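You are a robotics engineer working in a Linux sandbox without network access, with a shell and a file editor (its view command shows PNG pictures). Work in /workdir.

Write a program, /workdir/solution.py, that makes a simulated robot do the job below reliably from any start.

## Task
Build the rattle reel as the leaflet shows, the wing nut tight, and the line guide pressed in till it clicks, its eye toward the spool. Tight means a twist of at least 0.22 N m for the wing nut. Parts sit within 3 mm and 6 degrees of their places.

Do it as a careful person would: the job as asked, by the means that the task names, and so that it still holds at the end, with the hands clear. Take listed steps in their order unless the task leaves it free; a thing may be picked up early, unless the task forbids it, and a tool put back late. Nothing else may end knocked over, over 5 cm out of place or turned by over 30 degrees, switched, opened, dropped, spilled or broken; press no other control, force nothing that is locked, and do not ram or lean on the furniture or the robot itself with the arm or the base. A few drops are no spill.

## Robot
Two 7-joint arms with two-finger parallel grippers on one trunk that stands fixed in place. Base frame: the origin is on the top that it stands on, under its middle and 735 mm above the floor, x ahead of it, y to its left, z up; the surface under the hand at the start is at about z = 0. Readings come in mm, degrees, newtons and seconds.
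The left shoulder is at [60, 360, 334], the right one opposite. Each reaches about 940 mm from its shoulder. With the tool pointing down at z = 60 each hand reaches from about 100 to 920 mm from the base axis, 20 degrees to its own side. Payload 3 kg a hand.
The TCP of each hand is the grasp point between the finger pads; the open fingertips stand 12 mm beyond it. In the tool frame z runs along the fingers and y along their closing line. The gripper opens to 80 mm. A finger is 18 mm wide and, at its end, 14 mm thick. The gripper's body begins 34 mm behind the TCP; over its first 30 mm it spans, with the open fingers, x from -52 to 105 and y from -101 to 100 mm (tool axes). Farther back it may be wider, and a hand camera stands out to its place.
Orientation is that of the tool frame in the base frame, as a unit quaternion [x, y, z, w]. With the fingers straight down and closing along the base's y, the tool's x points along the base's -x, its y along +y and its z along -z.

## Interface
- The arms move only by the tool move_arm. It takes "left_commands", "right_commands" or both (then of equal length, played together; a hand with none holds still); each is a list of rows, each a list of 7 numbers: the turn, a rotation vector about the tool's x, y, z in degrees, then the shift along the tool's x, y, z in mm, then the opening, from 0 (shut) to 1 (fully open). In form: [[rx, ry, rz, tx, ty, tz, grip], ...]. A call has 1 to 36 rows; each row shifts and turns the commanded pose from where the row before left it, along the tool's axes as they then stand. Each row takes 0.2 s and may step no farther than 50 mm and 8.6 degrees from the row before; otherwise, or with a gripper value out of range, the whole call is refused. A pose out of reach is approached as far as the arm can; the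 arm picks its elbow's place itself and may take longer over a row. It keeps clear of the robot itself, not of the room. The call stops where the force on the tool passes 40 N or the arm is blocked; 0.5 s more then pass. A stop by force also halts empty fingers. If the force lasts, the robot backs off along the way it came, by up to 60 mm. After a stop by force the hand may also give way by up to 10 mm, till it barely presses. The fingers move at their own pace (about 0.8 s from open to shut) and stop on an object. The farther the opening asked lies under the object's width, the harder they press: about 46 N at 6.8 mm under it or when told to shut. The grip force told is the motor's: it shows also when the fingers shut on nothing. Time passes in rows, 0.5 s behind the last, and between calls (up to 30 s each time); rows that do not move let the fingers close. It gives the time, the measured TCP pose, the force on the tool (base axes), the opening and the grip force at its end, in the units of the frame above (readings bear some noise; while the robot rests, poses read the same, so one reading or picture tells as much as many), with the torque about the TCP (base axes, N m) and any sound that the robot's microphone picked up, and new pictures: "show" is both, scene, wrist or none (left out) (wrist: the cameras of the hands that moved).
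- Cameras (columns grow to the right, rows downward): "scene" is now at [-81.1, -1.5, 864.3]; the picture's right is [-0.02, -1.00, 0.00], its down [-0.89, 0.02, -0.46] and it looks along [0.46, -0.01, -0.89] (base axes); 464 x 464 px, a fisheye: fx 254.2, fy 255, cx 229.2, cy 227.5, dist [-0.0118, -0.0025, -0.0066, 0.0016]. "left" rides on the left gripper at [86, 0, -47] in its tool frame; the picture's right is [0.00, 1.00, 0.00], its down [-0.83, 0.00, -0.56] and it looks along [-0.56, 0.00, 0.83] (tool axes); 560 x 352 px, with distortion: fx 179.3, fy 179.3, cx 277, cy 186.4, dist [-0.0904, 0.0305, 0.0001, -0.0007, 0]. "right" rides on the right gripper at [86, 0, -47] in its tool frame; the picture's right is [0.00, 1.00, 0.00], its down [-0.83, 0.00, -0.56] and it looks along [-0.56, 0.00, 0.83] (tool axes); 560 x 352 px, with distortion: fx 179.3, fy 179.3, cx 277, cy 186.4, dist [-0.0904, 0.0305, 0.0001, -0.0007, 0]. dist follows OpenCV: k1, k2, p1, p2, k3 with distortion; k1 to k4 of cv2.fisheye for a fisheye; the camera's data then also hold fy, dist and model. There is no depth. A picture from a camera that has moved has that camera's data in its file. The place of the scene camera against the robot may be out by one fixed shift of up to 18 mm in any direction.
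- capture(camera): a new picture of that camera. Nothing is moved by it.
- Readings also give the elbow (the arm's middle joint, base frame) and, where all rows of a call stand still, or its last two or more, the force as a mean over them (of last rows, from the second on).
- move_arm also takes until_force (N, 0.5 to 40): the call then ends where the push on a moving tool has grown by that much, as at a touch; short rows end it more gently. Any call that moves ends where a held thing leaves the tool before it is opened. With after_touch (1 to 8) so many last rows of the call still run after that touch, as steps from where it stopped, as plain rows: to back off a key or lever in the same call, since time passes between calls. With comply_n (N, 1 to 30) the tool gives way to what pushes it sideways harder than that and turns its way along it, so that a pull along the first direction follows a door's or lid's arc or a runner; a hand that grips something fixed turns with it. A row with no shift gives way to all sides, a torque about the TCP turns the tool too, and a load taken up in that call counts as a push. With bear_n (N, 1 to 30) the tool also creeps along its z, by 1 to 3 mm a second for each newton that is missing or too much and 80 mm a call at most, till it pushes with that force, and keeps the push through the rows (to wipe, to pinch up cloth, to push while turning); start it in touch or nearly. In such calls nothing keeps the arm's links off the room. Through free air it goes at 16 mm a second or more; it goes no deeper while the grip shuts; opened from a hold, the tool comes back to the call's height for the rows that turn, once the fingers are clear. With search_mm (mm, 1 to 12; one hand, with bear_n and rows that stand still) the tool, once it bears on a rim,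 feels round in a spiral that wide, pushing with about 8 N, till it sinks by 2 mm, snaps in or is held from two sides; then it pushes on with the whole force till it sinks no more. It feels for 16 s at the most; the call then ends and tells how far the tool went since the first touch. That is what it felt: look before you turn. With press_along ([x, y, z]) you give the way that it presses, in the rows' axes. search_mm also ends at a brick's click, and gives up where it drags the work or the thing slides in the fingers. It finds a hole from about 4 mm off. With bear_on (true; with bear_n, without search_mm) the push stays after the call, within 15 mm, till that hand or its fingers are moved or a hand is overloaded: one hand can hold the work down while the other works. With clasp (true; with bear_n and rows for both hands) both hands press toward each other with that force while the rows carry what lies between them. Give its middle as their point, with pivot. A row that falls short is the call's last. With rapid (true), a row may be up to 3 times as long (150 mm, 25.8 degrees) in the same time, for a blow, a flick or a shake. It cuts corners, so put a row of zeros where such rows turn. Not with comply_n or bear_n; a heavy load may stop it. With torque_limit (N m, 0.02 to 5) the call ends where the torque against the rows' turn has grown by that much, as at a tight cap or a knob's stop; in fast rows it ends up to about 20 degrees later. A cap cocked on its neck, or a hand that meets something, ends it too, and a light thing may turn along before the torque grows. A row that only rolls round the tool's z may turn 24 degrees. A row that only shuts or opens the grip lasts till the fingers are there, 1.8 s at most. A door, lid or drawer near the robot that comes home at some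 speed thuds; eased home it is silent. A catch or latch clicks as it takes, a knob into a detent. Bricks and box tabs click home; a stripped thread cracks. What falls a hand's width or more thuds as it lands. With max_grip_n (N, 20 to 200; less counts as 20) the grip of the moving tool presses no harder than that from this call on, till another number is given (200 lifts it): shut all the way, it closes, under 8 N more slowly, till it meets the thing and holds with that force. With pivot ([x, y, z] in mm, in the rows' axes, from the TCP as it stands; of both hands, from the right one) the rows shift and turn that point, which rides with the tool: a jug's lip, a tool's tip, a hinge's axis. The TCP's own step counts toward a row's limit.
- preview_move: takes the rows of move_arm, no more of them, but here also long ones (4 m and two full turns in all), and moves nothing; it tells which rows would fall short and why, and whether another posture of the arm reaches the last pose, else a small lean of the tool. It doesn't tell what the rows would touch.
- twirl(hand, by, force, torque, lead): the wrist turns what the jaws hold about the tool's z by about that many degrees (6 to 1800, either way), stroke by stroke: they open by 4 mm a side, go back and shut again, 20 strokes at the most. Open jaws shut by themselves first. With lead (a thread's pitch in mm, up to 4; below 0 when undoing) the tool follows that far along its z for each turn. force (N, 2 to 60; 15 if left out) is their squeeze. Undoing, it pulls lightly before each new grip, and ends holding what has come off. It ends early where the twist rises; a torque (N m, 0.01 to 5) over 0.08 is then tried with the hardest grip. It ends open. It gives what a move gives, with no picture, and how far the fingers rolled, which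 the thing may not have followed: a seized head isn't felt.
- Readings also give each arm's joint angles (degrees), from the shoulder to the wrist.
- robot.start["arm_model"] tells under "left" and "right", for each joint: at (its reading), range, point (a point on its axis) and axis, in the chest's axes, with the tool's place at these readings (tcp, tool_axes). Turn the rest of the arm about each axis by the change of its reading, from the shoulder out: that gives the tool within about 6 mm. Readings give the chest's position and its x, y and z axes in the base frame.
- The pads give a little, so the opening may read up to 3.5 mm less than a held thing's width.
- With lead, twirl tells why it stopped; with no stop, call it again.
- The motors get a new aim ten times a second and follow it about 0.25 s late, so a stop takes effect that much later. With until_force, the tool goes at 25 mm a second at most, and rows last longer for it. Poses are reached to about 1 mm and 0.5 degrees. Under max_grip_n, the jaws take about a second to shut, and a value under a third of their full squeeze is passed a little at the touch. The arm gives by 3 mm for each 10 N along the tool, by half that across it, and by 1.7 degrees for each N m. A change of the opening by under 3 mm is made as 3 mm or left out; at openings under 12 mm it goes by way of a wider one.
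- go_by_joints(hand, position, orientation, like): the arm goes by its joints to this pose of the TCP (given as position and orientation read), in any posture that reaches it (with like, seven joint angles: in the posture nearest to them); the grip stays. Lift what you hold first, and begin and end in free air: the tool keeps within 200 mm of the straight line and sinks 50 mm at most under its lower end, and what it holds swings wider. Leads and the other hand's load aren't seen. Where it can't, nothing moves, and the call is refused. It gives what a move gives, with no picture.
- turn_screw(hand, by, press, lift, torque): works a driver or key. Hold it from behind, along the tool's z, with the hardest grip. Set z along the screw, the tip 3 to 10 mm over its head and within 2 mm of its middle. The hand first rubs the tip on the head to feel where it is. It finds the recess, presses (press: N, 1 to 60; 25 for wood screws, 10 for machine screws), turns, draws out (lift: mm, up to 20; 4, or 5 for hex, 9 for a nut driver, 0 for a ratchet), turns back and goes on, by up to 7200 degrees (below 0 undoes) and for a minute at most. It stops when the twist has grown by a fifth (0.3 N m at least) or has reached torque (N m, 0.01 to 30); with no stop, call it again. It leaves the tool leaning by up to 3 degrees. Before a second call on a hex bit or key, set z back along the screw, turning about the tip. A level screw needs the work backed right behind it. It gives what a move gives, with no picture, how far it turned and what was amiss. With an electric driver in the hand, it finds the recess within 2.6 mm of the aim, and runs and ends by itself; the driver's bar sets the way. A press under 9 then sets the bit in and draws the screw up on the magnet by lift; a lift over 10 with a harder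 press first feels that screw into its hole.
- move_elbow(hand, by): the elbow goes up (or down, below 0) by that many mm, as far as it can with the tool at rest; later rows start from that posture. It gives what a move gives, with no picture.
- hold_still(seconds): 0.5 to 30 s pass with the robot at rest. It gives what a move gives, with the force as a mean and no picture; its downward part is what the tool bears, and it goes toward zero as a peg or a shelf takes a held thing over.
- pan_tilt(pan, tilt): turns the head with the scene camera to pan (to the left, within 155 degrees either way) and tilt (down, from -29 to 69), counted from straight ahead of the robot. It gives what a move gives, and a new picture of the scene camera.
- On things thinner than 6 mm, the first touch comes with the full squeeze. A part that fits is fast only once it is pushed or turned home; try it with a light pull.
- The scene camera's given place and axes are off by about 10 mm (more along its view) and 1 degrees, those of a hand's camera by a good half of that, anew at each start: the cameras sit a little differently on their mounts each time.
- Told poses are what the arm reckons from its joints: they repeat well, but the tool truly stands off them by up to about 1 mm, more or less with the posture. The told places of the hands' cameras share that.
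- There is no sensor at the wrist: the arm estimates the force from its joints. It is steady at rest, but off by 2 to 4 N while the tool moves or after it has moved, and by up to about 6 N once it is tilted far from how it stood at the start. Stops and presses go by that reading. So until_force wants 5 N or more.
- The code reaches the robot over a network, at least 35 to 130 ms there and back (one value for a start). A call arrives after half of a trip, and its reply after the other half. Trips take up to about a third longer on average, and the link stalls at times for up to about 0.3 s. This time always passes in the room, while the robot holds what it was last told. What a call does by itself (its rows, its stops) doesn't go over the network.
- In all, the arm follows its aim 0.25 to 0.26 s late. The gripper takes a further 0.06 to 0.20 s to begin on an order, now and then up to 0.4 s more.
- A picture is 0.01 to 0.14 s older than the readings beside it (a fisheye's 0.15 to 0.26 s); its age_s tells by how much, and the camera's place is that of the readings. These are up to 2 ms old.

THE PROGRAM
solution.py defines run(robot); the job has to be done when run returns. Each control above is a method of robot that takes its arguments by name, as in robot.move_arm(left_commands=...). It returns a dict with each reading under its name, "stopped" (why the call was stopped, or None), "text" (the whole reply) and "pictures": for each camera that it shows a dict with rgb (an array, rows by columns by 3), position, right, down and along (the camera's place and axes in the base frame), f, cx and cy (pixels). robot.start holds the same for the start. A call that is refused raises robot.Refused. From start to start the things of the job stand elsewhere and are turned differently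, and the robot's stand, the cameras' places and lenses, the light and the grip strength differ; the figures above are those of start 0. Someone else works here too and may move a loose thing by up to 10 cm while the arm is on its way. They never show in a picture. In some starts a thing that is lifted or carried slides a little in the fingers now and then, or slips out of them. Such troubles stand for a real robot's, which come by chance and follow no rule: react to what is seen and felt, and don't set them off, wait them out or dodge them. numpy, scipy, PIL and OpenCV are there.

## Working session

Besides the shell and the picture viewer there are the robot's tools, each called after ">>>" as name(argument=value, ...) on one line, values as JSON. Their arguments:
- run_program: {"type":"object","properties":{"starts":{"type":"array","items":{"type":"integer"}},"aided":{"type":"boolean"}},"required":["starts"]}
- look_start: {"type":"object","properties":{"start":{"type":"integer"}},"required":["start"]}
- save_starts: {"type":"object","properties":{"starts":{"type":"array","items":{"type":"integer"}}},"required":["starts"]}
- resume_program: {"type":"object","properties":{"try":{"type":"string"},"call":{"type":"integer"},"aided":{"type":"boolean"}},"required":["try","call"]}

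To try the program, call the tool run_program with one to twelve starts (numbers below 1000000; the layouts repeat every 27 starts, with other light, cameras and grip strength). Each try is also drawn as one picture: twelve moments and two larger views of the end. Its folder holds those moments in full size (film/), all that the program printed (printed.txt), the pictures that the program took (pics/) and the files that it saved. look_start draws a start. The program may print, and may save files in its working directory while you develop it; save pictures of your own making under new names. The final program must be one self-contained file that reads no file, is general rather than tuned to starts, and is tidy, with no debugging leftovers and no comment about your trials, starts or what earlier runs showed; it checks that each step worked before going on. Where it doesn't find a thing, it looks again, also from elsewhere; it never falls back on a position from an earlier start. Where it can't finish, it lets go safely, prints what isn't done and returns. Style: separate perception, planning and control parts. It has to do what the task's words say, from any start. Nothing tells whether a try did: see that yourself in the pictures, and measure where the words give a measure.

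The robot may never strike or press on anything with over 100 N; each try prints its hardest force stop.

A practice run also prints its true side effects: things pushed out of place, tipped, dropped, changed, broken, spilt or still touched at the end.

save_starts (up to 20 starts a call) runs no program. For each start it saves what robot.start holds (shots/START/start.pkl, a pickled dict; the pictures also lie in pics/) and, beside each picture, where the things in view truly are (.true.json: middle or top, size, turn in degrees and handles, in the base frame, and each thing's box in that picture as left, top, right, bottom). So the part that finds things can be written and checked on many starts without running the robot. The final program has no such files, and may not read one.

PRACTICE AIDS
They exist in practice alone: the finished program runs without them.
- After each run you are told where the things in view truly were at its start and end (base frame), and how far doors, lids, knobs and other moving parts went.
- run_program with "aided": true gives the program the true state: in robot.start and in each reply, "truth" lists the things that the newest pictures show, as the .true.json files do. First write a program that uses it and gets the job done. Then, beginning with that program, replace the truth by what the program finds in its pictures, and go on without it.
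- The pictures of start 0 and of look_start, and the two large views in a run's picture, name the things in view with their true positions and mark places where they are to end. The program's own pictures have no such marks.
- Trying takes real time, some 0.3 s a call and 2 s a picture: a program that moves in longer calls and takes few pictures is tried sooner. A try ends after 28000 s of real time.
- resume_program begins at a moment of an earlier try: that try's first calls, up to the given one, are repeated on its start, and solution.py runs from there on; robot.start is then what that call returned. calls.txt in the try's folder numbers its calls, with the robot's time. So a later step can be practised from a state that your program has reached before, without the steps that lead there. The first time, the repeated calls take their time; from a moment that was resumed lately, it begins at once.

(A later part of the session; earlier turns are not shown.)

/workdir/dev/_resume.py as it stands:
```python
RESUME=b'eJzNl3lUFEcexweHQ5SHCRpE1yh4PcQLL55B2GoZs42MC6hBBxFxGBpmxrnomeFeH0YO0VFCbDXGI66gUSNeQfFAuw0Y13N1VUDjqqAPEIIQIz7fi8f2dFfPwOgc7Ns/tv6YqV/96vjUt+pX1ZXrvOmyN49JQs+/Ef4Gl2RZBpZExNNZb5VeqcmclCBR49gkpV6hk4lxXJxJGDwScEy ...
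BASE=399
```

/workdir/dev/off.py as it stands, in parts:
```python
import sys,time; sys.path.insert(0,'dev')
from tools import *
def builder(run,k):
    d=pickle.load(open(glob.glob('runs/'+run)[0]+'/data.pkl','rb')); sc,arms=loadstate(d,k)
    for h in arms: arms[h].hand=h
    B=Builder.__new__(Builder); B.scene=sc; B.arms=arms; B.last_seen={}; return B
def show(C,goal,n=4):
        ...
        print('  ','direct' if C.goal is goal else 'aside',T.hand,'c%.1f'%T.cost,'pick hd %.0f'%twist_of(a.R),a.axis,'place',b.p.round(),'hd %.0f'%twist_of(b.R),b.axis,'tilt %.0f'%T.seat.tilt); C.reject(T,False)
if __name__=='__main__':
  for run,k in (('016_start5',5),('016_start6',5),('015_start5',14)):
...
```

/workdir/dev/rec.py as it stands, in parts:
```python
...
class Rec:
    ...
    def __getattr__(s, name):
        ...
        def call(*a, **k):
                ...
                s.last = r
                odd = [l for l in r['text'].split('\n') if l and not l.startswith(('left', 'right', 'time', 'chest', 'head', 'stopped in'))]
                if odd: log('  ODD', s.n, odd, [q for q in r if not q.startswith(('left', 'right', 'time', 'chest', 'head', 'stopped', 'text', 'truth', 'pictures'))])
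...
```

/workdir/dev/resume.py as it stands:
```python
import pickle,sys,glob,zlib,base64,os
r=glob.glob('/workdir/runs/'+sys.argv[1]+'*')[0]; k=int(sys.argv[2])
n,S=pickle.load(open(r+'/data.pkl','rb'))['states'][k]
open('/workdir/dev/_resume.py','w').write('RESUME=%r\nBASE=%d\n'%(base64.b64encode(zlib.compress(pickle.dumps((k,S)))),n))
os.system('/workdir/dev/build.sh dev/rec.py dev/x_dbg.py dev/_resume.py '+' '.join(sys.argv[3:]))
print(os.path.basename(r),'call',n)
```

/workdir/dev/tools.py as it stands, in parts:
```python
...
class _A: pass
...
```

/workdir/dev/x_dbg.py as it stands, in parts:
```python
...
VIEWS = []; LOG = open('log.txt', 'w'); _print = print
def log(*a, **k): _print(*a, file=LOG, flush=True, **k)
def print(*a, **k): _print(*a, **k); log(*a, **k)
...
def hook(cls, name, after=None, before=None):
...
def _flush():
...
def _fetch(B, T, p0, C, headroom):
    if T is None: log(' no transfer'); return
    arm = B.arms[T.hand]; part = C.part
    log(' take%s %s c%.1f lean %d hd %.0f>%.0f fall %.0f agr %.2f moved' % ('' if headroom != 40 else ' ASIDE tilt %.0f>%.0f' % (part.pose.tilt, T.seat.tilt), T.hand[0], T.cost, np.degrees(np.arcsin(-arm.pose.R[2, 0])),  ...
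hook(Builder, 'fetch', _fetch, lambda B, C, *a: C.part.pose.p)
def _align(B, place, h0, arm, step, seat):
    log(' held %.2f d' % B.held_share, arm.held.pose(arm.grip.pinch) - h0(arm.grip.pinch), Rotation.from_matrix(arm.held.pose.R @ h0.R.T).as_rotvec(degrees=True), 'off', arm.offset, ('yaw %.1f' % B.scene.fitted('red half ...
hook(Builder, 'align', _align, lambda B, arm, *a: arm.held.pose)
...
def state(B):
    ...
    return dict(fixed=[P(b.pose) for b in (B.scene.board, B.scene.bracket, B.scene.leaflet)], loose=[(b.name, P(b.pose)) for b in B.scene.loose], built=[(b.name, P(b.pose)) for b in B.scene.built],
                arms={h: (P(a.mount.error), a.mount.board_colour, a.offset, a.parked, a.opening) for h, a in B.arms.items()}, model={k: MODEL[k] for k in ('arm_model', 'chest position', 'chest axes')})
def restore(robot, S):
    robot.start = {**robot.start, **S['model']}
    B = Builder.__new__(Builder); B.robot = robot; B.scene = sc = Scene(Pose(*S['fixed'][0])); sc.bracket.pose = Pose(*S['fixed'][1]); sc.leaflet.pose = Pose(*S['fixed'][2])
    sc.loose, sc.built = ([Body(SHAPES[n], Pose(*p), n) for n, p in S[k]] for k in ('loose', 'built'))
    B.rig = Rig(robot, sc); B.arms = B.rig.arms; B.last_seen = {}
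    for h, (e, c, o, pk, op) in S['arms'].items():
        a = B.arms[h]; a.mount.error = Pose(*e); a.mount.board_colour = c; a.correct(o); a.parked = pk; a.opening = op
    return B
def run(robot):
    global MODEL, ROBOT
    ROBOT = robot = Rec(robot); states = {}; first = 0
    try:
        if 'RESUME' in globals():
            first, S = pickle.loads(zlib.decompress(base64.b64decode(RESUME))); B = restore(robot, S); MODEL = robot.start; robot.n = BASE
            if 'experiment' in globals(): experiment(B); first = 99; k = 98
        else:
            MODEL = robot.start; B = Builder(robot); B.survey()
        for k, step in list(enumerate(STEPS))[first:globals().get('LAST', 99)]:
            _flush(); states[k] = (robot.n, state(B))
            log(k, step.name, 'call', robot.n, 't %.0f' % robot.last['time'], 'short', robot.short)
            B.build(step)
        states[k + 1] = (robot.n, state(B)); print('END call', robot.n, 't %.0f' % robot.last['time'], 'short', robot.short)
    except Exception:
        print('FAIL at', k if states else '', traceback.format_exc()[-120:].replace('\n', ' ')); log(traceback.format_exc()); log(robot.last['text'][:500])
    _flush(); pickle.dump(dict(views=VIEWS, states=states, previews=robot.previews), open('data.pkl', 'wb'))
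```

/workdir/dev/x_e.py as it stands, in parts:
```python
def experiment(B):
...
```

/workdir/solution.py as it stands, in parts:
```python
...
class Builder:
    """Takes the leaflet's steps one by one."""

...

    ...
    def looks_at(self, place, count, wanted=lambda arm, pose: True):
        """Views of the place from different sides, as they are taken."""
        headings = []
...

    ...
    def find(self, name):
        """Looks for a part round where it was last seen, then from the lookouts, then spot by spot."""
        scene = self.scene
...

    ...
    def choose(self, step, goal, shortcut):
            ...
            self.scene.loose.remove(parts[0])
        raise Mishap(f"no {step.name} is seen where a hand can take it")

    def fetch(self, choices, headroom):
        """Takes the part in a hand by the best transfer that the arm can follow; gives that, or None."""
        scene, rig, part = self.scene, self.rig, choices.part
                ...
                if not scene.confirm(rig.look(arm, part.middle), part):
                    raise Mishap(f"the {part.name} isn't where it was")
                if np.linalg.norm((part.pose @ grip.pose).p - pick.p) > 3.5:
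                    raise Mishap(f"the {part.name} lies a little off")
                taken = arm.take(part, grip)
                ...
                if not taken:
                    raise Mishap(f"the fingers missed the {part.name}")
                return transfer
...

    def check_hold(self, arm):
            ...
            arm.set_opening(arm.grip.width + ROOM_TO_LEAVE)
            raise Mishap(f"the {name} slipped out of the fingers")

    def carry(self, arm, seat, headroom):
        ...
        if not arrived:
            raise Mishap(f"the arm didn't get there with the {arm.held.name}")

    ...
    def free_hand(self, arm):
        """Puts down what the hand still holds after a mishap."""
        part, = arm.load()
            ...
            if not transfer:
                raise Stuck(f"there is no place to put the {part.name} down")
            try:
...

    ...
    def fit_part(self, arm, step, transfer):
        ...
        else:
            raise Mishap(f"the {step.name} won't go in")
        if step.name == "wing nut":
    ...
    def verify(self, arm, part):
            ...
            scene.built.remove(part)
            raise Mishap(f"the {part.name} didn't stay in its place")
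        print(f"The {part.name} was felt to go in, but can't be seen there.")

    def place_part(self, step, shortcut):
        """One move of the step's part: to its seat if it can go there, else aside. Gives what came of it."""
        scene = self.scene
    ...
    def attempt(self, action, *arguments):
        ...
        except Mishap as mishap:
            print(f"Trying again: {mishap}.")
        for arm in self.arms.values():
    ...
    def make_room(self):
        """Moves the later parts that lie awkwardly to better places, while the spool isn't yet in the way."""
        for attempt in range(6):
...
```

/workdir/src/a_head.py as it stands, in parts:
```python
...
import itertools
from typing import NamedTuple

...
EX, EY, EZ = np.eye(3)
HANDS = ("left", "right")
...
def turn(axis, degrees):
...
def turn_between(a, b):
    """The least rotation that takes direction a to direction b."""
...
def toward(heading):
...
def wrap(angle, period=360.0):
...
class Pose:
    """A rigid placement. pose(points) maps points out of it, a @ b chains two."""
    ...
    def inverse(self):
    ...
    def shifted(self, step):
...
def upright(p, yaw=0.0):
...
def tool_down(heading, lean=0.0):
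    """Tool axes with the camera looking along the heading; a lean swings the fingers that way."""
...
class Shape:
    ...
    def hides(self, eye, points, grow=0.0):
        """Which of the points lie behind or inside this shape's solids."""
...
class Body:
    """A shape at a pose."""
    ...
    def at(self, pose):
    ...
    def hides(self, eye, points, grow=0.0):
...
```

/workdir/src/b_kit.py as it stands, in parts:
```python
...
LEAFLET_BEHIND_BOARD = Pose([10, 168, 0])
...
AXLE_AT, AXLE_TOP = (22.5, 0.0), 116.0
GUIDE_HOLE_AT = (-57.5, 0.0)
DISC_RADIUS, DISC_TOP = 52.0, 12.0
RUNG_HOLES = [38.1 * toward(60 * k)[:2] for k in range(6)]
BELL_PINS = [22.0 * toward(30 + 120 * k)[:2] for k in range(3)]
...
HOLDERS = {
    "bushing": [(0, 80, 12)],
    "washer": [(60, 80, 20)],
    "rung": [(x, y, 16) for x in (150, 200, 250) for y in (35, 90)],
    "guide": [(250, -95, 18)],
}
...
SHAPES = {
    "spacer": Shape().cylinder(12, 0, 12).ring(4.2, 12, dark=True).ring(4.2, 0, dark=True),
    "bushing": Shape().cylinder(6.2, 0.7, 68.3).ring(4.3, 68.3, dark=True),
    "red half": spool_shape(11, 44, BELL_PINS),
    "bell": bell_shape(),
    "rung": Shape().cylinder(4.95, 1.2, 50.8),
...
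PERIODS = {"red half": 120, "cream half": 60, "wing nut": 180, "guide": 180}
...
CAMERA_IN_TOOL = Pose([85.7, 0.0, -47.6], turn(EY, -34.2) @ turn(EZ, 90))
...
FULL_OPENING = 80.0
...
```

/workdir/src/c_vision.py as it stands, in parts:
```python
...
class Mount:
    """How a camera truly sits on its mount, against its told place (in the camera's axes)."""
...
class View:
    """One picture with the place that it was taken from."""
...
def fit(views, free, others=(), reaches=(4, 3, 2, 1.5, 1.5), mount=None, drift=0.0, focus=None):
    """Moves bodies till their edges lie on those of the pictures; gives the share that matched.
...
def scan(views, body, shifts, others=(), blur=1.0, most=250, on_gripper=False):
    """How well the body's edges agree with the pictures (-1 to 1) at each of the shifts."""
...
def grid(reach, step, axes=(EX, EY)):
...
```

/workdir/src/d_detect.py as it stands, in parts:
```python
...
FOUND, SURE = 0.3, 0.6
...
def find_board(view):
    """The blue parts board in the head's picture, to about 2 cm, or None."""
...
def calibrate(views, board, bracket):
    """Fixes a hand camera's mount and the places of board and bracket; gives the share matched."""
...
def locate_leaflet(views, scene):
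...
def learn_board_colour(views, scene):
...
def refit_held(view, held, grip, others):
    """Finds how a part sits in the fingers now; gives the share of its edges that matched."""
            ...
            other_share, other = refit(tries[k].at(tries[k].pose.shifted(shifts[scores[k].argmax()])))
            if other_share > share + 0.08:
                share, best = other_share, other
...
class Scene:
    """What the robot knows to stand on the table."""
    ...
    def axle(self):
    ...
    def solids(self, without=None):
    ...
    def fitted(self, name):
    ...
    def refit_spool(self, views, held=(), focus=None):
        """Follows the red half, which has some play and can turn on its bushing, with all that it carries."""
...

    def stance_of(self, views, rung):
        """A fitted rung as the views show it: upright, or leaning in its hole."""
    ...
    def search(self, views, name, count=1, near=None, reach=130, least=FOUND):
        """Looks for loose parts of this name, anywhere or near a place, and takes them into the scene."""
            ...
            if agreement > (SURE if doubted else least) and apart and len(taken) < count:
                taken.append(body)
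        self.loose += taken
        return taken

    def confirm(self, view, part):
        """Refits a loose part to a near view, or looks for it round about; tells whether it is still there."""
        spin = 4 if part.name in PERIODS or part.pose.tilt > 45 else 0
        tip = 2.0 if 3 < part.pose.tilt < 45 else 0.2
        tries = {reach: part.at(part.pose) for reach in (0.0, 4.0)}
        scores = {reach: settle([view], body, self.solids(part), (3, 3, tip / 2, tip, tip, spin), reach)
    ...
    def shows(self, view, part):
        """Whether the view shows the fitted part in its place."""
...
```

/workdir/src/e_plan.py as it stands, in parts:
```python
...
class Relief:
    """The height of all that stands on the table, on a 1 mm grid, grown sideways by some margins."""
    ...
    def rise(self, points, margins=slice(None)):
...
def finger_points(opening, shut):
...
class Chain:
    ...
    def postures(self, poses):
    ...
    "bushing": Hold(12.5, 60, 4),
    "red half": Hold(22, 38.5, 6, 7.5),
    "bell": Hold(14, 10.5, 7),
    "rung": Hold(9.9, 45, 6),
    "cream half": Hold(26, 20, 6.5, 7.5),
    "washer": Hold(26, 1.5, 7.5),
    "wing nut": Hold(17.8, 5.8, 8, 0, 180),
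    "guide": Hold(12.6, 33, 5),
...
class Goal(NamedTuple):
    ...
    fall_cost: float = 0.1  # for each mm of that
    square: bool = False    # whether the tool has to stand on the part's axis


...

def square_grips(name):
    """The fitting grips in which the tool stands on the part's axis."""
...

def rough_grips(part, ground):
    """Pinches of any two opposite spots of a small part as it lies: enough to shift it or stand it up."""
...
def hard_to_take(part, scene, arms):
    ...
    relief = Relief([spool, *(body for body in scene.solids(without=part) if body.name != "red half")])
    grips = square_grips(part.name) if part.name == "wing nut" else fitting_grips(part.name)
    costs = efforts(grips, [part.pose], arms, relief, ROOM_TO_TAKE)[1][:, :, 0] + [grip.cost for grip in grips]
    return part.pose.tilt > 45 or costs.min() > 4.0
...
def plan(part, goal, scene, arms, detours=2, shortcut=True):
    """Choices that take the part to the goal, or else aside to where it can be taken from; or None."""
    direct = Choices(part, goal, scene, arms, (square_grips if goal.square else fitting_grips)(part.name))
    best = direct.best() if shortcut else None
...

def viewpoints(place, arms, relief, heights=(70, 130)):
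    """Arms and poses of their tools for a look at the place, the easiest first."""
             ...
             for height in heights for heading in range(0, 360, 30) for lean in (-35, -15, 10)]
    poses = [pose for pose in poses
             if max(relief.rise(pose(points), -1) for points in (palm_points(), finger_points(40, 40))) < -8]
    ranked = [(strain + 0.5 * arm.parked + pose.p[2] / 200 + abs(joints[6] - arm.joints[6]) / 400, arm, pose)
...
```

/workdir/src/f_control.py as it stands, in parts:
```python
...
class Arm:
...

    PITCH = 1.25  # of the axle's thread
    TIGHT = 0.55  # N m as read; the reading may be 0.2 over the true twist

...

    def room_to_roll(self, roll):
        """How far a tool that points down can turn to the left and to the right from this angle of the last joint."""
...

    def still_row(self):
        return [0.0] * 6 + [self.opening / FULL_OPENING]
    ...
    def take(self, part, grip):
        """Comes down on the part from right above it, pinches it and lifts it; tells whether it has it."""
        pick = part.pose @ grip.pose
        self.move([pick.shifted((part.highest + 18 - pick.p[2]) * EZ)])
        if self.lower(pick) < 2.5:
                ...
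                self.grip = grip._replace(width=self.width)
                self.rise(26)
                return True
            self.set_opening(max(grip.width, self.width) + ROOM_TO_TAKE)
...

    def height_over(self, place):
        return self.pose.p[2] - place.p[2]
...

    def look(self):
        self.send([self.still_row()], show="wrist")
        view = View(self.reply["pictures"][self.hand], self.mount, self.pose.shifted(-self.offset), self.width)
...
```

View /workdir/pics/a.png

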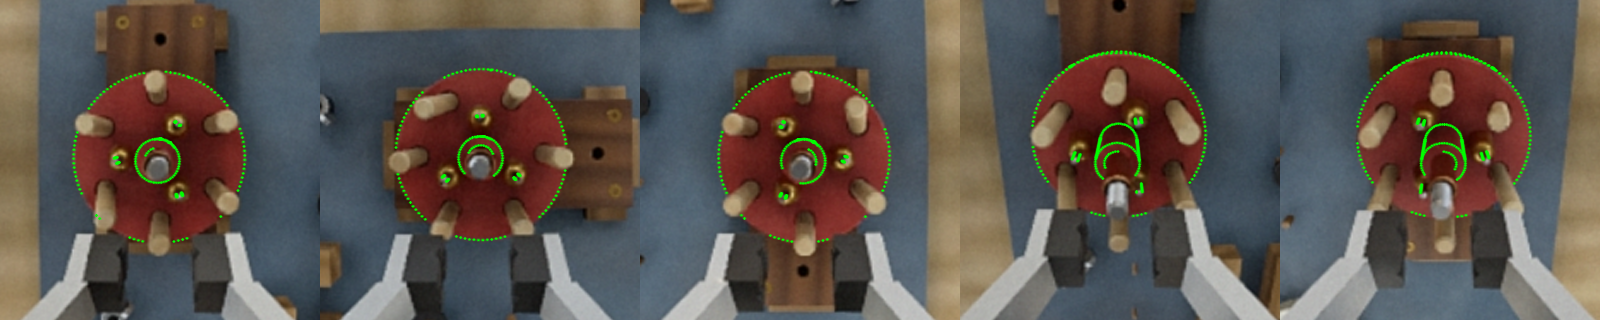

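```bash
cd /workdir && cp -r src dev/src_bak1 && cat > src/g_job.py <<'EOF'


# ======================================================================================
# The job
# ======================================================================================

class Step(NamedTuple):
    """One step of the leaflet. Heights are those of the part over its seat."""

    name: str
    carrier: str
    seats: list             # on the carrier
    rims: tuple             # the heights at which the part has to find its way in
    gap: float = 0.0        # the height at which it is let go
    fall: float = 0.0       # the greatest such height, where the hand has no room lower down
    fall_cost: float = 0.1

    @property
    def headroom(self):
        return self.rims[0] + 10


STEPS = [
    Step("spacer", "bracket", [(*AXLE_AT, 19)], (97,), fall=75, fall_cost=0.01),
    Step("bushing", "bracket", [(*AXLE_AT, 31)], (85,)),
    Step("red half", "bracket", [(*AXLE_AT, 31)], (85, 69), fall=16, fall_cost=0.03),
    Step("bell", "red half", [(*at, DISC_TOP) for at in BELL_PINS], (29, 11), gap=3, fall=8),
    Step("rung", "red half", [(*at, 4) for at in RUNG_HOLES], (8,), gap=3),
    Step("cream half", "red half", [(0, 0, 44)], (41, 25, 12)),
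    Step("washer", "bracket", [(*AXLE_AT, 100)], (16,), fall=6, fall_cost=0.05),
    Step("wing nut", "bracket", [(*AXLE_AT, 103 + THREAD)], (5.5,)),
    Step("guide", "bracket", [(*GUIDE_HOLE_AT, 10)], (9,), gap=3),
]
SCATTERED = {"red half": 1, "cream half": 1, "bell": 3, "spacer": 1, "wing nut": 1}
SPARE_TRIES, SWEEPS = 10, 3

# Places of the hands over the board for a look at everything: x, y, z, heading, lean.
LOOKOUTS = {
    "right": [(200, -70, 190, -20, -25), (230, -10, 170, 90, -10), (200, -50, 190, 190, -20)],
    "left": [(-90, -20, 190, 180, -25), (-40, -50, 170, -90, -10), (20, -10, 190, 0, -25), (-60, -20, 190, 80, -15)],
}
SEARCH_SPOTS = [(x, y, 0) for y in (-60, -230, 90) for x in (0, -170, 170, -340, 340)]


class Scout:
    """Moves the cameras about to find things."""

    def __init__(self, rig):
        self.rig, self.scene, self.arms = rig, rig.scene, rig.arms
        self.last_seen, self.sweeps = {}, Counter()

    def look_out(self, hand):
        arm, views = self.arms[hand], []
        for x, y, z, heading, lean in LOOKOUTS[hand]:
            if self.rig.travel(arm, self.scene.board.pose @ Pose([x, y, z], tool_down(heading, lean)), floor=150):
                views.append(arm.look())
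        return views

    def survey(self):
        """Fixes the places of the board and of the cameras, and finds the parts."""
        scene = self.scene
        for arm in self.arms.values():
            arm.move([arm.aim.shifted(max(350 - arm.aim.p[2], 0) * EZ)])
        views = {hand: self.look_out(hand) or self.look_out(hand) for hand in LOOKOUTS}
        for hand in HANDS:
            board, bracket = scene.board.at(scene.board.pose), scene.bracket.at(scene.bracket.pose)
            if not views[hand] or calibrate(views[hand], board, bracket) < FOUND:
                raise Stuck(f"the {hand} hand's camera doesn't show the board")
            if hand == HANDS[0]:
                scene.board.pose, scene.bracket.pose = (b.pose.shifted(-board.pose.p[2] * EZ) for b in (board, bracket))
            self.arms[hand].correct(scene.bracket.pose.p - bracket.pose.p)
            for view in views[hand]:
                view.drift = view.drift + self.arms[hand].offset
            learn_board_colour(views[hand], scene)
        views = views["left"] + views["right"]
        scene.leaflet.pose = scene.board.pose @ LEAFLET_BEHIND_BOARD
        locate_leaflet(views, scene)
        scene.loose = [Body(SHAPES[name], scene.board.pose @ Pose(at), name) for name in HOLDERS for at in HOLDERS[name]]
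        for name, count in SCATTERED.items():
            scene.search(views, name, count)

    def looks_at(self, place, count, wanted=lambda pose: True, **kinds):
        """Views of the place from different sides, as they are taken."""
        headings = []
        for arm, pose in viewpoints(place, list(self.arms.values()), Relief(self.scene.solids()), **kinds):
            heading = twist_of(pose.R)
            if len(headings) < count and all(abs(wrap(heading - other)) > 70 for other in headings) and wanted(pose):
                if self.rig.travel(arm, pose):
                    headings.append(heading)
                    yield self.rig.look(arm, place)

    def find_near(self, name, spot, count):
        views, place = [], np.array([*spot[:2], 60.0])
        for view in self.looks_at(place, count):
            views.append(view)
            if len(views) > 1 and self.scene.search(views, name, near=place, reach=180, least=0.45):
                return True
        return False

    def find(self, name):
        """Looks for a part round where it was last seen, then from the lookouts, then spot by spot."""
        scene = self.scene
        if name in self.last_seen and self.find_near(name, self.last_seen[name], 3):
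            return True
        self.sweeps[name] += 1
        return self.sweeps[name] <= SWEEPS and bool(
            scene.search([view for hand in LOOKOUTS for view in self.look_out(hand)], name)
            or any(self.find_near(name, spot, 2) for spot in scene.board.pose(SEARCH_SPOTS)))

    def verify(self, arm, part, felt):
        """Checks, from other sides if need be, that the part sits in its place; felt says that it was felt to."""
        scene, views = self.scene, []

        def in_sight(pose):
            points = part.pose(part.shape.corners)
            hidden = sum(body.hides(pose(CAMERA_IN_TOOL.p), points) for body in scene.solids(part))
            return np.mean(hidden == 0) > 0.3

        for view in itertools.chain([self.rig.look(arm, part.middle)], self.looks_at(part.middle, 3, in_sight)):
            views.append(view)
            if scene.shows(view, part):
                return
        hanging = scene.hanging(views, part)
        if hanging:
            scene.loose.append(hanging)
        if hanging or scene.search(views, part.name, near=part.middle, reach=200, least=SURE) or not felt:
            scene.built.remove(part)
            self.last_seen[part.name] = part.middle
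            raise Mishap(f"the {part.name} didn't stay in its place")
        print(f"The {part.name} was felt to go in, but can't be seen there.")

    def inspect_rungs(self):
        """Looks down on the spool; a rung that doesn't stand upright in its hole counts as loose again."""
        scene = self.scene
        views = list(self.looks_at(scene.axle + 70 * EZ, 2, heights=(68,), leans=(-35,), ahead=30))
        scene.refit_spool(views)
        for rung in [body for body in scene.built if body.name == "rung"]:
            share, seen = scene.stance_of(views, rung)
            if views and (share < 0.5 or seen.pose.tilt > 5):
                scene.built.remove(rung)
                scene.loose += [seen] * (share >= 0.5)
                self.last_seen["rung"] = rung.middle
                raise Mishap("a rung doesn't stand upright")


class Builder:
    """Takes the leaflet's steps one by one."""

    def __init__(self, robot, board_pose):
        self.scene = Scene(board_pose)
        self.rig = Rig(robot, self.scene)
        self.scout = Scout(self.rig)
        self.arms = list(self.rig.arms.values())
        self.tight, self.clicked, self.shortcut = False, False, True

    def free_seats(self, step):
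        seats = [self.scene.fitted(step.carrier).pose @ Pose(at) for at in step.seats]
        taken = [body.pose.p for body in self.scene.built if body.name == step.name]
        return [seat for seat in seats if all(np.linalg.norm(seat.p - p) > 12 for p in taken)]

    def goal_of(self, step):
        seats = self.free_seats(step)
        if step.name == "bell":
            seats.sort(key=lambda seat: np.linalg.norm(seat.p - self.rig.arms["right"].chain.shoulder))
        yaws = range(0, 360, 15 if step.name == "wing nut" else PERIODS.get(step.name, 15))
        costs = [0.0, 4.0] if step.name == "guide" else [0.0] * len(yaws)
        return Goal([seats[0] @ Pose(R=turn(EZ, yaw)) for yaw in yaws], costs, max(step.fall, step.gap - 1), step.fall_cost)

    def choose(self, step, goal):
        parts = [part for part in self.scene.loose if part.name == step.name][:3]
        for detours in (0, 2):
            plans = [plan(part, goal, self.scene, self.arms, detours, self.shortcut) for part in parts]
            choices = min(filter(None, plans), key=lambda choices: choices.best().cost, default=None)
            if choices and (detours or choices.best().cost < EASY_ENOUGH):
                return choices
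        self.shortcut = True
        if parts:
            self.scout.last_seen[step.name] = parts[0].middle
            self.scene.loose.remove(parts[0])
        raise Mishap(f"no {step.name} is seen where a hand can take it")

    def fetch(self, choices, headroom):
        """Takes the part in a hand by the best transfer that the arm can follow; gives that, or None."""
        scene, rig, part = self.scene, self.rig, choices.part
        for _ in range(24):
            transfer = choices.best()
            if transfer is None:
                break
            arm, grip = rig.arms[transfer.hand], transfer.grip
            pick, place = part.pose @ grip.pose, transfer.seat @ grip.pose
            arm.opening = grip.width + ROOM_TO_TAKE
            if not rig.travel(arm, pick.shifted((max(part.highest + 32, 82) - pick.p[2]) * EZ), [pick]):
                choices.reject(transfer, placing=False)
            elif not rig.can_carry(arm, pick, place.shifted(headroom * EZ), place.shifted(transfer.fall * EZ)):
                choices.reject(transfer, placing=True)
            else:
                self.scout.last_seen[part.name] = part.middle
                if not scene.confirm(rig.look(arm, part.middle), part):
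                    raise Mishap(f"the {part.name} isn't where it was")
                if np.linalg.norm((part.pose @ grip.pose).p - pick.p) > 3.5:
                    raise Mishap(f"the {part.name} lies a little off")
                taken = arm.take(part, grip)
                scene.loose.remove(part)
                if not taken:
                    raise Mishap(f"the fingers missed the {part.name}")
                return transfer
        for arm in self.arms:
            rig.park(arm)
        return None

    def check_hold(self, arm):
        if not arm.holds():
            name, arm.held = arm.held.name, None
            self.scout.last_seen[name] = arm.pose.p
            arm.set_opening(arm.grip.width + ROOM_TO_LEAVE)
            raise Mishap(f"the {name} slipped out of the fingers")

    def carry(self, arm, seat, headroom):
        self.check_hold(arm)
        place = seat @ arm.held.pose.inverse()
        arrived = self.rig.travel(arm, place.shifted(headroom * EZ))
        self.check_hold(arm)
        if not arrived:
            raise Mishap(f"the arm didn't get there with the {arm.held.name}")

    def put_aside(self, arm, transfer):
        part = arm.held
        self.carry(arm, transfer.seat, transfer.fall + 25)
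        arm.lower(transfer.seat @ part.pose.inverse(), end=transfer.fall - 0.5)
        arm.let_go()
        arm.rise(50, 20.0)
        self.scout.last_seen[part.name] = transfer.seat.p
        self.scene.search([self.rig.look(arm, transfer.seat.p)], part.name, near=transfer.seat.p, reach=70)

    def free_hand(self, arm):
        """Puts down what the hand still holds after a mishap."""
        part, = arm.load()
        goal = goal_aside(part, self.scene, self.arms)
        grip = arm.grip._replace(pose=arm.held.pose.inverse())
        choices = Choices(part, goal, self.scene, [arm], [grip], held=True) if goal.seats else None
        while arm.held:
            transfer = choices and choices.best()
            if not transfer:
                raise Stuck(f"there is no place to put the {part.name} down")
            try:
                self.put_aside(arm, transfer)
            except Mishap:
                choices.reject(transfer, placing=True)

    def align(self, arm, step, seat):
        """Brings the held part over its seat and looks at it; gives the height at which it is to be let go."""
        scene, carrier = self.scene, self.scene.fitted(step.carrier)
        self.carry(arm, carrier.pose @ seat, step.headroom)
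        view = self.rig.look(arm, carrier.pose(seat.p) + step.rims[0] * EZ)
        self.check_hold(arm)
        held, = arm.load()
        self.held_share = refit_held(view, held, arm.grip, scene.solids())
        arm.held.pose = arm.pose.inverse() @ held.pose
        if step.name in ("bell", "rung"):
            scene.refit_spool([view], [held])
        place, width = carrier.pose @ seat @ arm.held.pose.inverse(), round(arm.width)
        cost, fall = room_cost(Relief(scene.solids()), place, finger_points(width + ROOM_TO_LEAVE, width),
                               max(step.fall, step.gap) + 2.5, max(step.fall_cost, 0.01 + 1 / (step.fall + 1)))
        if np.isinf(cost) or not arm.can_follow([place.shifted(fall * EZ)]):
            raise Mishap(f"the {step.name} has slid too far in the fingers")
        return max(fall, step.gap)

    def fit_part(self, arm, step, transfer):
        scene, carrier = self.scene, self.scene.fitted(step.carrier)
        seat = carrier.pose.inverse() @ transfer.seat
        for _ in range(1 if step.name == "cream half" else 3):
            end = self.align(arm, step, seat)
            inside = arm.insert(carrier.pose @ seat, step.rims, end, keyed=step.name == "cream half")
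            if inside or not arm.holds():
                break
            arm.rise(step.headroom - arm.height_over(carrier.pose @ seat))
        else:
            raise Mishap(f"the {step.name} won't go in")
        part = arm.held.at(carrier.pose @ seat)
        if inside and step.name == "guide":
            self.clicked = arm.press(part.pose, (20, 28, 36, 40))
        elif inside and step.name == "cream half" and arm.height_over(part.pose) > 3:
            arm.press(part.pose, (15,))
        lift = step.headroom - arm.height_over(part.pose)
        arm.let_go()
        scene.built.append(part)
        arm.rise(max(lift - 12, 150 - arm.aim.p[2]), 20.0)
        self.scout.verify(arm, part, inside)

    def place_part(self, step):
        """One move of the step's part: to its seat if it can go there, else aside."""
        scene = self.scene
        if sum(body.name == step.name for body in scene.loose + scene.built) < len(step.seats):
            self.scout.find(step.name)
        if step.name == "cream half":
            self.scout.inspect_rungs()
        goal = self.goal_of(step)
        choices = self.choose(step, goal)
        transfer = self.fetch(choices, step.headroom if choices.goal is goal else 40)
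        self.shortcut = transfer is not None
        if transfer and choices.goal is goal:
            self.fit_part(self.rig.arms[transfer.hand], step, transfer)
        elif transfer:
            self.put_aside(self.rig.arms[transfer.hand], transfer)

    def tighten(self):
        """Screws the wing nut down from the start of its thread."""
        nut = self.scene.fitted("wing nut")
        for arm, pose in screwing_poses(nut, self.arms):
            arm.opening = 40.0
            if self.rig.travel(arm, pose.shifted(45 * EZ), [pose]):
                self.rig.look(arm, nut.middle)
                self.tight, turned = arm.screw_down(pose, THREAD)
                nut.pose = nut.pose.shifted(-min(turned * PITCH / 360, THREAD) * EZ).turned(turn(EZ, -turned))
                arm.rise(45)
                self.scene.refit_nut(self.rig.look(arm, nut.middle))
                break
        if not self.tight:
            raise Mishap("the wing nut isn't tight")

    def move_away(self, part):
        choices = choices_aside(part, self.scene, self.arms)
        transfer = choices and self.fetch(choices, 40)
        if transfer:
            self.put_aside(self.rig.arms[transfer.hand], transfer)

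    def attempt(self, action, *arguments):
        """Runs the action; after a mishap, it frees the hands."""
        try:
            action(*arguments)
        except Mishap as mishap:
            print(f"Trying again: {mishap}.")
            for arm in self.arms:
                if arm.held:
                    self.free_hand(arm)

    def make_room(self):
        """Moves the later parts that lie awkwardly to better places, while the spool isn't yet in the way."""
        for attempt in range(6):
            awkward = [part for part in self.scene.loose if part.name in ("bell", "cream half", "wing nut")
                       and hard_to_take(part, self.scene, self.arms)]
            if not awkward:
                break
            self.attempt(self.move_away, awkward[attempt % len(awkward)])

    def steps_left(self):
        return [step for step in STEPS if sum(body.name == step.name for body in self.scene.built) < len(step.seats)]

    def build(self):
        tries = Counter()
        while steps := self.steps_left():
            step = steps[0]
            tries[step.name] += 1
            if tries[step.name] > SPARE_TRIES + 2 * len(step.seats):
                raise Stuck(f"the work doesn't get on to the {step.name}")
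            if step.name == "red half" and tries[step.name] == 1:
                self.make_room()
            if step.name == "guide" and not self.tight:
                self.attempt(self.tighten)
            else:
                self.attempt(self.place_part, step)

    def undone(self):
        return ([f"the {step.name} isn't fitted" for step in self.steps_left()] +
                ["the wing nut isn't tight"] * (not self.tight) + ["the guide hasn't clicked"] * (not self.clicked))
EOF
python3 - <<'EOF'
p='src/a_head.py'; s=open(p).read()
s=s.replace("from typing","from collections import Counter\nfrom typing")
open(p,'w').write(s)
p='src/b_kit.py'; s=open(p).read()
s=s.replace('''GUIDE_HOLE_AT =''','''THREAD, PITCH = 7.7, 1.25  # how far the wing nut is screwed down, and how far by one turn
GUIDE_HOLE_AT =''')
open(p,'w').write(s)

p='src/f_control.py'; s=open(p).read()
s=s.replace("    PITCH = 1.25  # of the axle's thread\n","")
old=s[s.index('    def room_to_roll'):s.index('    def still_row')]
s=s.replace(old,'')
s=s.replace('''                self.rise(26)
''','''                out = part.pose.axis if part.pose.tilt < 45 else EZ
                self.move([self.aim.shifted(10 * out), self.aim.shifted(10 * out + 16 * EZ)], step=5.0)
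''')
old=s[s.index('    def height_over'):s.index('    def look(self):\n        self.send')]
s=s.replace(old,'''    def height_over(self, seat):
        """How far the held part is over its seat."""
        return self.pose(self.held.pose.p)[2] - seat.p[2]

    def insert(self, seat, rims, end, keyed):
        """Lowers the held part over its rims, pecking about where it meets one; tells whether it is in.

        A keyed part is centred before its last rim, and has to be turned right to get over that.
        """
        shifts = [Pose(r * toward(a + first)) for r, first in ((0.9, 0), (1.7, 30)) for a in (0, 180, 60, 240, 120, 300)]
        spins = [Pose(R=turn(EZ, angle)) for angle in (2, -2, 4, -4)]
        hold, centred = self.held.pose.inverse(), Pose()
        place = seat @ hold
        self.move([place.shifted((rims[0] + 4) * EZ)], step=4.0)
        while True:
            self.lower(place, rims, end)
            height = self.height_over(seat)
            if height < max(end + 2.5, rims[-1] - 4.0) or not self.holds():
                return self.holds()
            if keyed and height < rims[-1] + 5 and spins:
                place = seat @ centred @ spins.pop(0) @ hold
            elif shifts and (height > rims[-1] + 5 or not keyed):
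                centred = shifts.pop(0)
                place = seat @ centred @ hold
            else:
                return False
            up = self.pose.p[2] + 3
            self.move([Pose([*self.aim.p[:2], up], self.aim.R), Pose([*place.p[:2], up], place.R)])

    def press(self, seat, forces):
        """Presses the held part into its seat, each time harder, till it clicks; tells whether it did."""
        for force in forces:
            if not self.clicked:
                self.move([(seat @ self.held.pose.inverse()).shifted(-25 * EZ)], step=1.5, until_force=force)
                log('  press', force, self.height_over(seat), self.force, self.clicked)
        return self.clicked

    def roll(self, by, rest=0, **options):
        """Turns the tool clockwise about its own axis, and rests for some rows; gives how far it got."""
        before, count = twist_of(self.pose.R), int(np.ceil(by / 12))
        self.send([[0, 0, by / count, 0, 0, 0, self.opening / FULL_OPENING]] * count + [self.still_row()] * rest, **options)
        self.aim = self.pose
        return by / 2 + wrap(before - twist_of(self.pose.R) - by / 2)

    def stroke(self, **options):
        """Turns the pinched nut by half a turn, or in small steps till it is tight; gives whether, and how far."""
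        turned = self.roll(180, torque_limit=0.25, **options)
        for _ in range(40):
            if (self.torque[2] > 0.2 or self.reply["stopped"]) and turned < 230:
                turned += self.roll(3, rest=3)
                if self.torque[2] > self.TIGHT:
                    return True, turned
            elif turned < 177:
                turned += self.roll(180 - turned, torque_limit=0.25)
        return False, turned

    def screw_down(self, first, depth):
        """Turns a wing nut down from the first pose of the tool; gives whether it got tight, and how far it turned."""
        tight, total, start = False, 0.0, first
        if self.lower(first, end=1.0) > 2.5:
            return False, 0.0
        for stroke in range(18):
            self.move([start.shifted(EZ)])
            self.set_opening(0)
            if self.width > 12:
                tight, turned = self.stroke(**({} if stroke % 6 else {"bear_n": 5}))
                total += turned
            self.set_opening(50)
            self.aim = self.pose
            if tight:
                break
            start = first.shifted(-min(total * PITCH / 360, depth) * EZ).turned(turn(EZ, -wrap(total, 180)))
            self.move([start.shifted(EZ) @ Pose(R=turn(EZ, angle)) for angle in (wrap(twist_of(start.R) - twist_of(self.pose.R) - 180) + 180, 90, 0)])
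        return tight, total

''')
s=s.replace('''        pick = part.pose @ grip.pose
        self.move([pick.shifted((part''','''        pick, self.clicked = part.pose @ grip.pose, False
        self.move([pick.shifted((part''')
open(p,'w').write(s)

p='src/e_plan.py'; s=open(p).read()
s=s.replace('''    square: bool = False    # whether the tool has to stand on the part's axis
''','')
old=s[s.index('def square_grips'):s.index('def rough_grips')]
s=s.replace(old,'')
s=s.replace('''    grips = square_grips(part.name) if part.name == "wing nut" else fitting_grips(part.name)
''','''    grips = fitting_grips(part.name)
''')
s=s.replace("(square_grips if goal.square else fitting_grips)(part.name))","fitting_grips(part.name))")
old=s[s.index('def viewpoints'):s.index('    poses = [pose for pose in poses\n')]
s=s.replace(old,'''def screwing_poses(nut, arms):
    """Arms and poses of their tools on the nut from which they can give it half a turn and more, the easiest first."""
    hold, ranked = HOLDS["wing nut"], []
    for arm, heading in itertools.product(arms, (0, 180)):
        pose = Pose(nut.pose.p + (hold.height + hold.depth) * EZ, tool_down(nut.pose.yaw + heading))
        (joints,), (strain,) = arm.chain.postures([pose])
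        rolls = joints[6] - arm.chain.roll_sense * np.array([0, 180])
        ranked.append((strain + abs(rolls.mean() - arm.chain.limits[:, 6].mean()) / 100, arm, pose))
    return [(arm, pose) for cost, arm, pose in sorted(ranked, key=lambda item: item[0]) if cost < 8]


def viewpoints(place, arms, relief, heights=(70, 130), leans=(-35, -15, 10), ahead=0):
    """Arms and poses of their tools for a look at the place, the easiest first."""
    poses = [Pose(place + height * EZ + ahead * toward(heading), tool_down(heading, lean))
             for height in heights for heading in range(0, 360, 30) for lean in leans]
''')
open(p,'w').write(s)
EOF
grep -n "roll_sense" src/*.py
```

```text
src/e_plan.py:72:        self.roll_sense = -np.sign(self.axes[6] @ self.tool.axis)
src/e_plan.py:92:        joints[:, 6] = self.rest[6] + self.roll_sense * (twist - bearing)
src/e_plan.py:139:    wanted = chain.roll_sense * roll + chain.bearing(goal) - chain.bearing(start)
src/e_plan.py:446:        rolls = joints[6] - arm.chain.roll_sense * np.array([0, 180])
```

```bash
cd /workdir && python3 - <<'EOF'
p='src/f_control.py'; s=open(p).read()
old=s[s.index('    def stroke(self'):s.index('    def look(self):\n        self.send')]
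s=s.replace(old,'''    def stroke(self, **options):
        """Turns the pinched nut as far as the wrist has room, in small steps once it resists; gives (tight, how far)."""
        room = max(self.chain.roll_sense * (self.joints[6] - self.chain.limits[:, 6].mean()) + 75, 5.0)
        turned = self.roll(room, torque_limit=0.25, **options)
        for _ in range(40):
            if (self.torque[2] > 0.2 or self.reply["stopped"]) and turned < room + 50:
                turned += self.roll(3, rest=3)
                if self.torque[2] > self.TIGHT:
                    return True, turned
            elif turned < room - 3:
                turned += self.roll(room - turned, torque_limit=0.25)
        return False, turned

    def screw_down(self, grasp, depth):
        """Turns a wing nut down by up to that depth, from this pose of the tool on it; gives (tight, how far)."""
        tight, total, start = False, 0.0, grasp.shifted(EZ)
        if self.lower(start) > 2.5:
            return tight, total
        for stroke in range(20):
            self.move([start])
            self.set_opening(0)
            pinched = self.width > 12
            if pinched:
                tight, turned = self.stroke(**({"bear_n": 5} if stroke in (0, 1, 14) else {}))
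                total += turned
            self.set_opening(50)
            self.aim = self.pose
            if tight or not pinched:
                break
            over = Pose(grasp.p + (1 - min(total * PITCH / 360, depth)) * EZ, tool_down(twist_of(self.pose.R)))
            start = over @ Pose(R=turn(EZ, -180))
            self.move([over, over @ Pose(R=turn(EZ, -90)), start])
        return tight, total

''')
open(p,'w').write(s)

p='src/e_plan.py'; s=open(p).read()
old=s[s.index('def screwing_poses'):s.index('def viewpoints')]
s=s.replace(old,'''def screwing_poses(nut, arms):
    """Arms and poses of their tools square on the nut, the easiest first."""
    hold = HOLDS["wing nut"]
    poses = [Pose(nut.pose.p + (hold.height + hold.depth) * EZ, tool_down(nut.pose.yaw + side)) for side in (0, 180)]
    ranked = [(strain + abs(joints[6] - arm.chain.limits[:, 6].mean() - 40 * arm.chain.roll_sense) / 50, arm, pose)
              for arm in arms for pose, joints, strain in zip(poses, *arm.chain.postures(poses))]
    return [(arm, pose) for cost, arm, pose in sorted(ranked, key=lambda item: item[0]) if cost < TOO_HARD]


''')
open(p,'w').write(s)

p='src/g_job.py'; s=open(p).read()
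s=s.replace("    fall_cost: float = 0.1\n","    fall_cost: float = 1.0\n").replace("gap=3, fall=8)","gap=3, fall=8, fall_cost=0.1)").replace("(5.5,)),","(5.5,), gap=1.5),")
s=s.replace("costs, max(step.fall, step.gap - 1), step.fall_cost)","costs, step.fall, step.fall_cost)")
s=s.replace("max(step.fall_cost, 0.01 + 1 / (step.fall + 1)))","step.fall_cost)")
old=s[s.index('    def tighten'):s.index('    def move_away')]
s=s.replace(old,'''    def tighten(self):
        """Screws the wing nut down from where it sits on its thread."""
        nut, home = self.scene.fitted("wing nut"), self.scene.axle[2] + NUT_SEAT
        for arm, grasp in screwing_poses(nut, self.arms):
            arm.opening = 40.0
            if self.rig.travel(arm, grasp.shifted(45 * EZ), [grasp]):
                self.rig.look(arm, nut.middle)
                tight, turned = arm.screw_down(grasp, nut.pose.p[2] - home)
                arm.rise(45)
                self.scene.refit_nut(self.rig.look(arm, nut.middle), max(nut.pose.p[2] - turned * PITCH / 360, home))
                self.scout.verify(arm, nut, tight)
                self.tight = tight and nut.pose.p[2] < home + 3.5
                break
        if not self.tight:
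            raise Mishap("the wing nut isn't tight on the washer")

''')
s=s.replace("103 + THREAD","NUT_SEAT + THREAD")
s+='''

def locate_board(robot):
    """The board's pose from the head's camera, which looks about if need be."""
    picture = robot.start["pictures"]["scene"]
    for pan, tilt in ((-30, 60), (30, 60), (0, 45), (-70, 55), (70, 55), (0, 65)):
        if pose := find_board(View(picture, Mount())):
            return pose
        picture = robot.pan_tilt(pan=pan, tilt=tilt)["pictures"]["scene"]
    return None


def run(robot):
    board_pose = locate_board(robot)
    if board_pose is None:
        print("Not done: the parts board is nowhere to be seen, and nothing is built.")
        return
    builder = Builder(robot, board_pose)
    for work in (builder.build, builder.withdraw):
        try:
            work()
        except (Stuck, robot.Refused) as trouble:
            print(f"Stopping: {trouble}.")
    undone = builder.undone()
    print(f"Not done: {'; '.join(undone)}." if undone else "The reel is built.")
'''
s=s.replace('''    def build(self):
        tries = Counter()
''','''    def build(self):
        self.scout.survey()
        self.assemble()

    def assemble(self):
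        tries = Counter()
''')
s=s.replace('''    def undone(self):''','''    def withdraw(self):
        """Sets down what is still in a hand, right below it, and takes the hands out of the way."""
        for arm in self.arms:
            if arm.held:
                arm.lower(arm.aim.shifted(-arm.load()[0].lowest * EZ))
                arm.let_go()
        for arm in self.arms:
            if not arm.parked:
                self.rig.park(arm)

    def undone(self):''')
open(p,'w').write(s)

p='src/b_kit.py'; s=open(p).read()
s=s.replace('''THREAD, PITCH = 7.7, 1.25  # how far the wing nut is screwed down, and how far by one turn
''','''NUT_SEAT = 103.0
THREAD, PITCH = 7.7, 1.25  # how far the wing nut is screwed down to its seat, and how far by one turn
''')
open(p,'w').write(s)

p='src/d_detect.py'; s=open(p).read()
s=s.replace("if other_share > share + 0.08:","if other_share > share + 0.15:")
s=s.replace('''    def stance_of(self''','''    def refit_nut(self, view, height):
        """Follows the wing nut, which has been turned down to about this height."""
        nut = self.fitted("wing nut")
        tries = [nut.at(upright([*nut.pose.p[:2], height], yaw)) for yaw in range(0, 180, 4)]
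        nut.pose = max(tries, key=lambda body: scan([view], body, grid(1, 1), self.solids(nut)).max()).pose
        fit([view], [(nut, (0.3, 0.3, 1.0, 0, 0, 3))], self.solids(nut))

    def stance_of(self''')
s=s.replace('''        tip = 2.0 if 3 < part.pose.tilt < 45 else 0.2
''','''        if part.pose.tilt < 3.5:
            part.pose = part.pose.turned(turn_between(part.pose.axis, EZ), part.middle)
        tip = 2.0 if 3 < part.pose.tilt < 45 else 0.2
''')
s=s.replace('''                taken.append(body)
''','''                taken.append(body)
                if body.pose.tilt < 3.5:
                    body.pose = body.pose.turned(turn_between(body.pose.axis, EZ), body.middle)
''').replace('''        if part.pose.tilt < 3.5:
            part.pose = part.pose.turned(turn_between(part.pose.axis, EZ), part.middle)
''','')
open(p,'w').write(s)

p='dev/x_dbg.py'; s=open(p).read()
s=s.replace("arm = B.arms[T.hand]","arm = B.rig.arms[T.hand]").replace("for h, a in B.arms.items()}","for h, a in B.rig.arms.items()}")
old=s[s.index('def restore'):]
s=s.replace(old,'''def restore(robot, S):
    robot.start = {**robot.start, **S['model']}
    B = Builder(robot, Pose(*S['fixed'][0])); sc = B.scene; sc.bracket.pose = Pose(*S['fixed'][1]); sc.leaflet.pose = Pose(*S['fixed'][2])
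    sc.loose, sc.built = ([Body(SHAPES[n], Pose(*p), n) for n, p in S[k]] for k in ('loose', 'built'))
    B.tight = S.get('tight', False); B.scout.last_seen = S.get('last_seen', {})
    for h, (e, c, o, pk, op) in S['arms'].items():
        a = B.rig.arms[h]; a.mount.error = Pose(*e); a.mount.board_colour = c; a.correct(o); a.parked = pk; a.opening = op
    return B
STATES = {}
def _attempt(B, action, *a):
    if len(B.scene.built) >= globals().get('LAST', 99): raise Stuck('LAST')
    _flush(); k = len(B.scene.built); st = (ROBOT.n, dict(state(B), tight=B.tight, last_seen=dict(B.scout.last_seen))); STATES.setdefault(k, st); STATES['c%d' % ROBOT.n] = st
    log(k, action.__name__, getattr(a[0], 'name', '') if a else '', 'call', ROBOT.n, 't %.0f' % ROBOT.last['time'], 'short', ROBOT.short)
hook(Builder, 'attempt', None, _attempt)
hook(Arm, 'screw_down', lambda arm, r, b, *a: print('  screwed', r[0], round(r[1]), arm.torque[2]))
hook(Arm, 'stroke', lambda arm, r, b, **k: log('  stroke', r[0], round(r[1]), arm.pose.p, arm.force, arm.torque[2], arm.width, arm.joints[[2, 6]]))
hook(Scene, 'stance_of', lambda sc, r, b, v, rung: log('  stance %.2f %.0f' % (r[0], r[1].pose.tilt), len(v)))
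def run(robot):
    global MODEL, ROBOT
    ROBOT = robot = Rec(robot); B = None
    try:
        if 'RESUME' in globals():
            first, S = pickle.loads(zlib.decompress(base64.b64decode(RESUME))); B = restore(robot, S); MODEL = robot.start; robot.n = BASE
            experiment(B) if 'experiment' in globals() else B.assemble()
        else:
            MODEL = robot.start; B = Builder(robot, locate_board(robot)); B.build()
        B.withdraw(); print('END call', robot.n, 't %.0f' % robot.last['time'], 'short', robot.short, B.undone())
    except Exception:
        print('FAIL at', B and len(B.scene.built), 'call', robot.n, traceback.format_exc()[-120:].replace('\\n', ' ')); log(traceback.format_exc()); log(robot.last['text'][:500])
    _flush(); pickle.dump(dict(views=VIEWS, states=STATES, previews=robot.previews), open('data.pkl', 'wb'))
''')
s=s.replace("def _align(B, place, h0, arm, step, seat):\n    log(' held %.2f d' % B.held_share,","def _align(B, end, h0, arm, step, seat):\n    log(' held %.2f end %.1f d' % (B.held_share, end),")
open(p,'w').write(s)
p='dev/resume.py'; s=open(p).read()
s=s.replace("k=int(sys.argv[2])","k=sys.argv[2]; k=int(k) if k.isdigit() else k")
open(p,'w').write(s)
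p='dev/rec.py'; s=open(p).read()
s=s.replace("'head', 'stopped in'))]","'head', 'stopped in', 'stops so far'))]")
open(p,'w').write(s)
p='dev/off.py'; s=open(p).read()
s=s.replace("B.arms=arms; B.last_seen={}; return B","B.arms=list(arms.values()); B.rig=_A(); B.rig.arms=arms; B.scout=_A(); B.scout.last_seen={}; B.shortcut=True; return B").replace("from tools import *","from tools import *\nfrom tools import _A")
s=s[:s.index("if __name__")]
open(p,'w').write(s)
EOF
python3 dev/resume.py 018_start6 12
```

```text
2257 solution.py
018_start6 call 361
```

>>> resume_program(try="018_start6", call=361, aided=true)

```text
start 6: the program ran to its end; ended at 930 s after 180 calls; force stops 1, the hardest at 42 N; side effects: none; picture: runs/030_start6/film.png
truly, at the start (base frame, mm): spool spacer middle [339.0, -129.0, 18.0], turned -168.0 degrees; spool bushing middle [377.0, -111.0, 47.0], turned -45.0 degrees; red spool half middle [144.0, -69.0, 34.0], turned -45.0 degrees; cream spool half middle [238.0, 26.0, 24.0], turned -45.0 degrees; reel bell middle [171.0, -267.0, 7.0], turned -179.0 degrees; reel bell middle [301.0, -409.0, 9.0], turned -159.0 degrees; spool rung middle [451.0, -249.0, 42.0], turned -45.0 degrees; spool rung middle [487.0, -284.0, 42.0], turned -45.0 degrees; spool rung middle [522.0, -320.0, 42.0], turned -45.0 degrees; spool rung middle [490.0, -210.0, 42.0], turned -45.0 degrees; spool rung middle [525.0, -245.0, 42.0], turned -45.0 degrees; spool rung middle [561.0, -281.0, 42.0], turned -45.0 degrees; drag washer middle [419.0, -153.0, 22.0], turned -45.0 degrees; wing nut middle [327.0, -371.0, 22.0], turned 62.0 degrees; line guide middle [430.0, -411.0, 49.0], turned -45.0 degrees; reel leaflet middle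 [504.0, 27.0, 133.0], turned -45.0 degrees
truly, at the end (base frame, mm): red spool half middle [304.0, -215.0, 65.0], turned -42.0 degrees; cream spool half middle [304.0, -215.0, 99.0], turned -101.0 degrees; reel bell middle [324.0, -220.0, 64.0], turned -45.0 degrees; reel bell middle [297.0, -195.0, 64.0], turned -95.0 degrees; spool rung middle [311.0, -178.0, 73.0], turned -87.0 degrees; spool rung middle [275.0, -190.0, 73.0], turned -58.0 degrees; spool rung middle [340.0, -203.0, 73.0], turned -131.0 degrees; spool rung middle [268.0, -227.0, 73.0], turned -58.0 degrees; drag washer middle [304.0, -214.0, 113.0], turned -17.0 degrees; wing nut middle [304.0, -214.0, 125.0], turned 79.0 degrees; line guide middle [248.0, -158.0, 52.0], turned -43.0 degrees; reel leaflet middle [504.0, 27.0, 133.0], turned -45.0 degrees
  screwed True 2222 0.14
END call 541 t 930 short 0 ["the guide hasn't clicked"]
```

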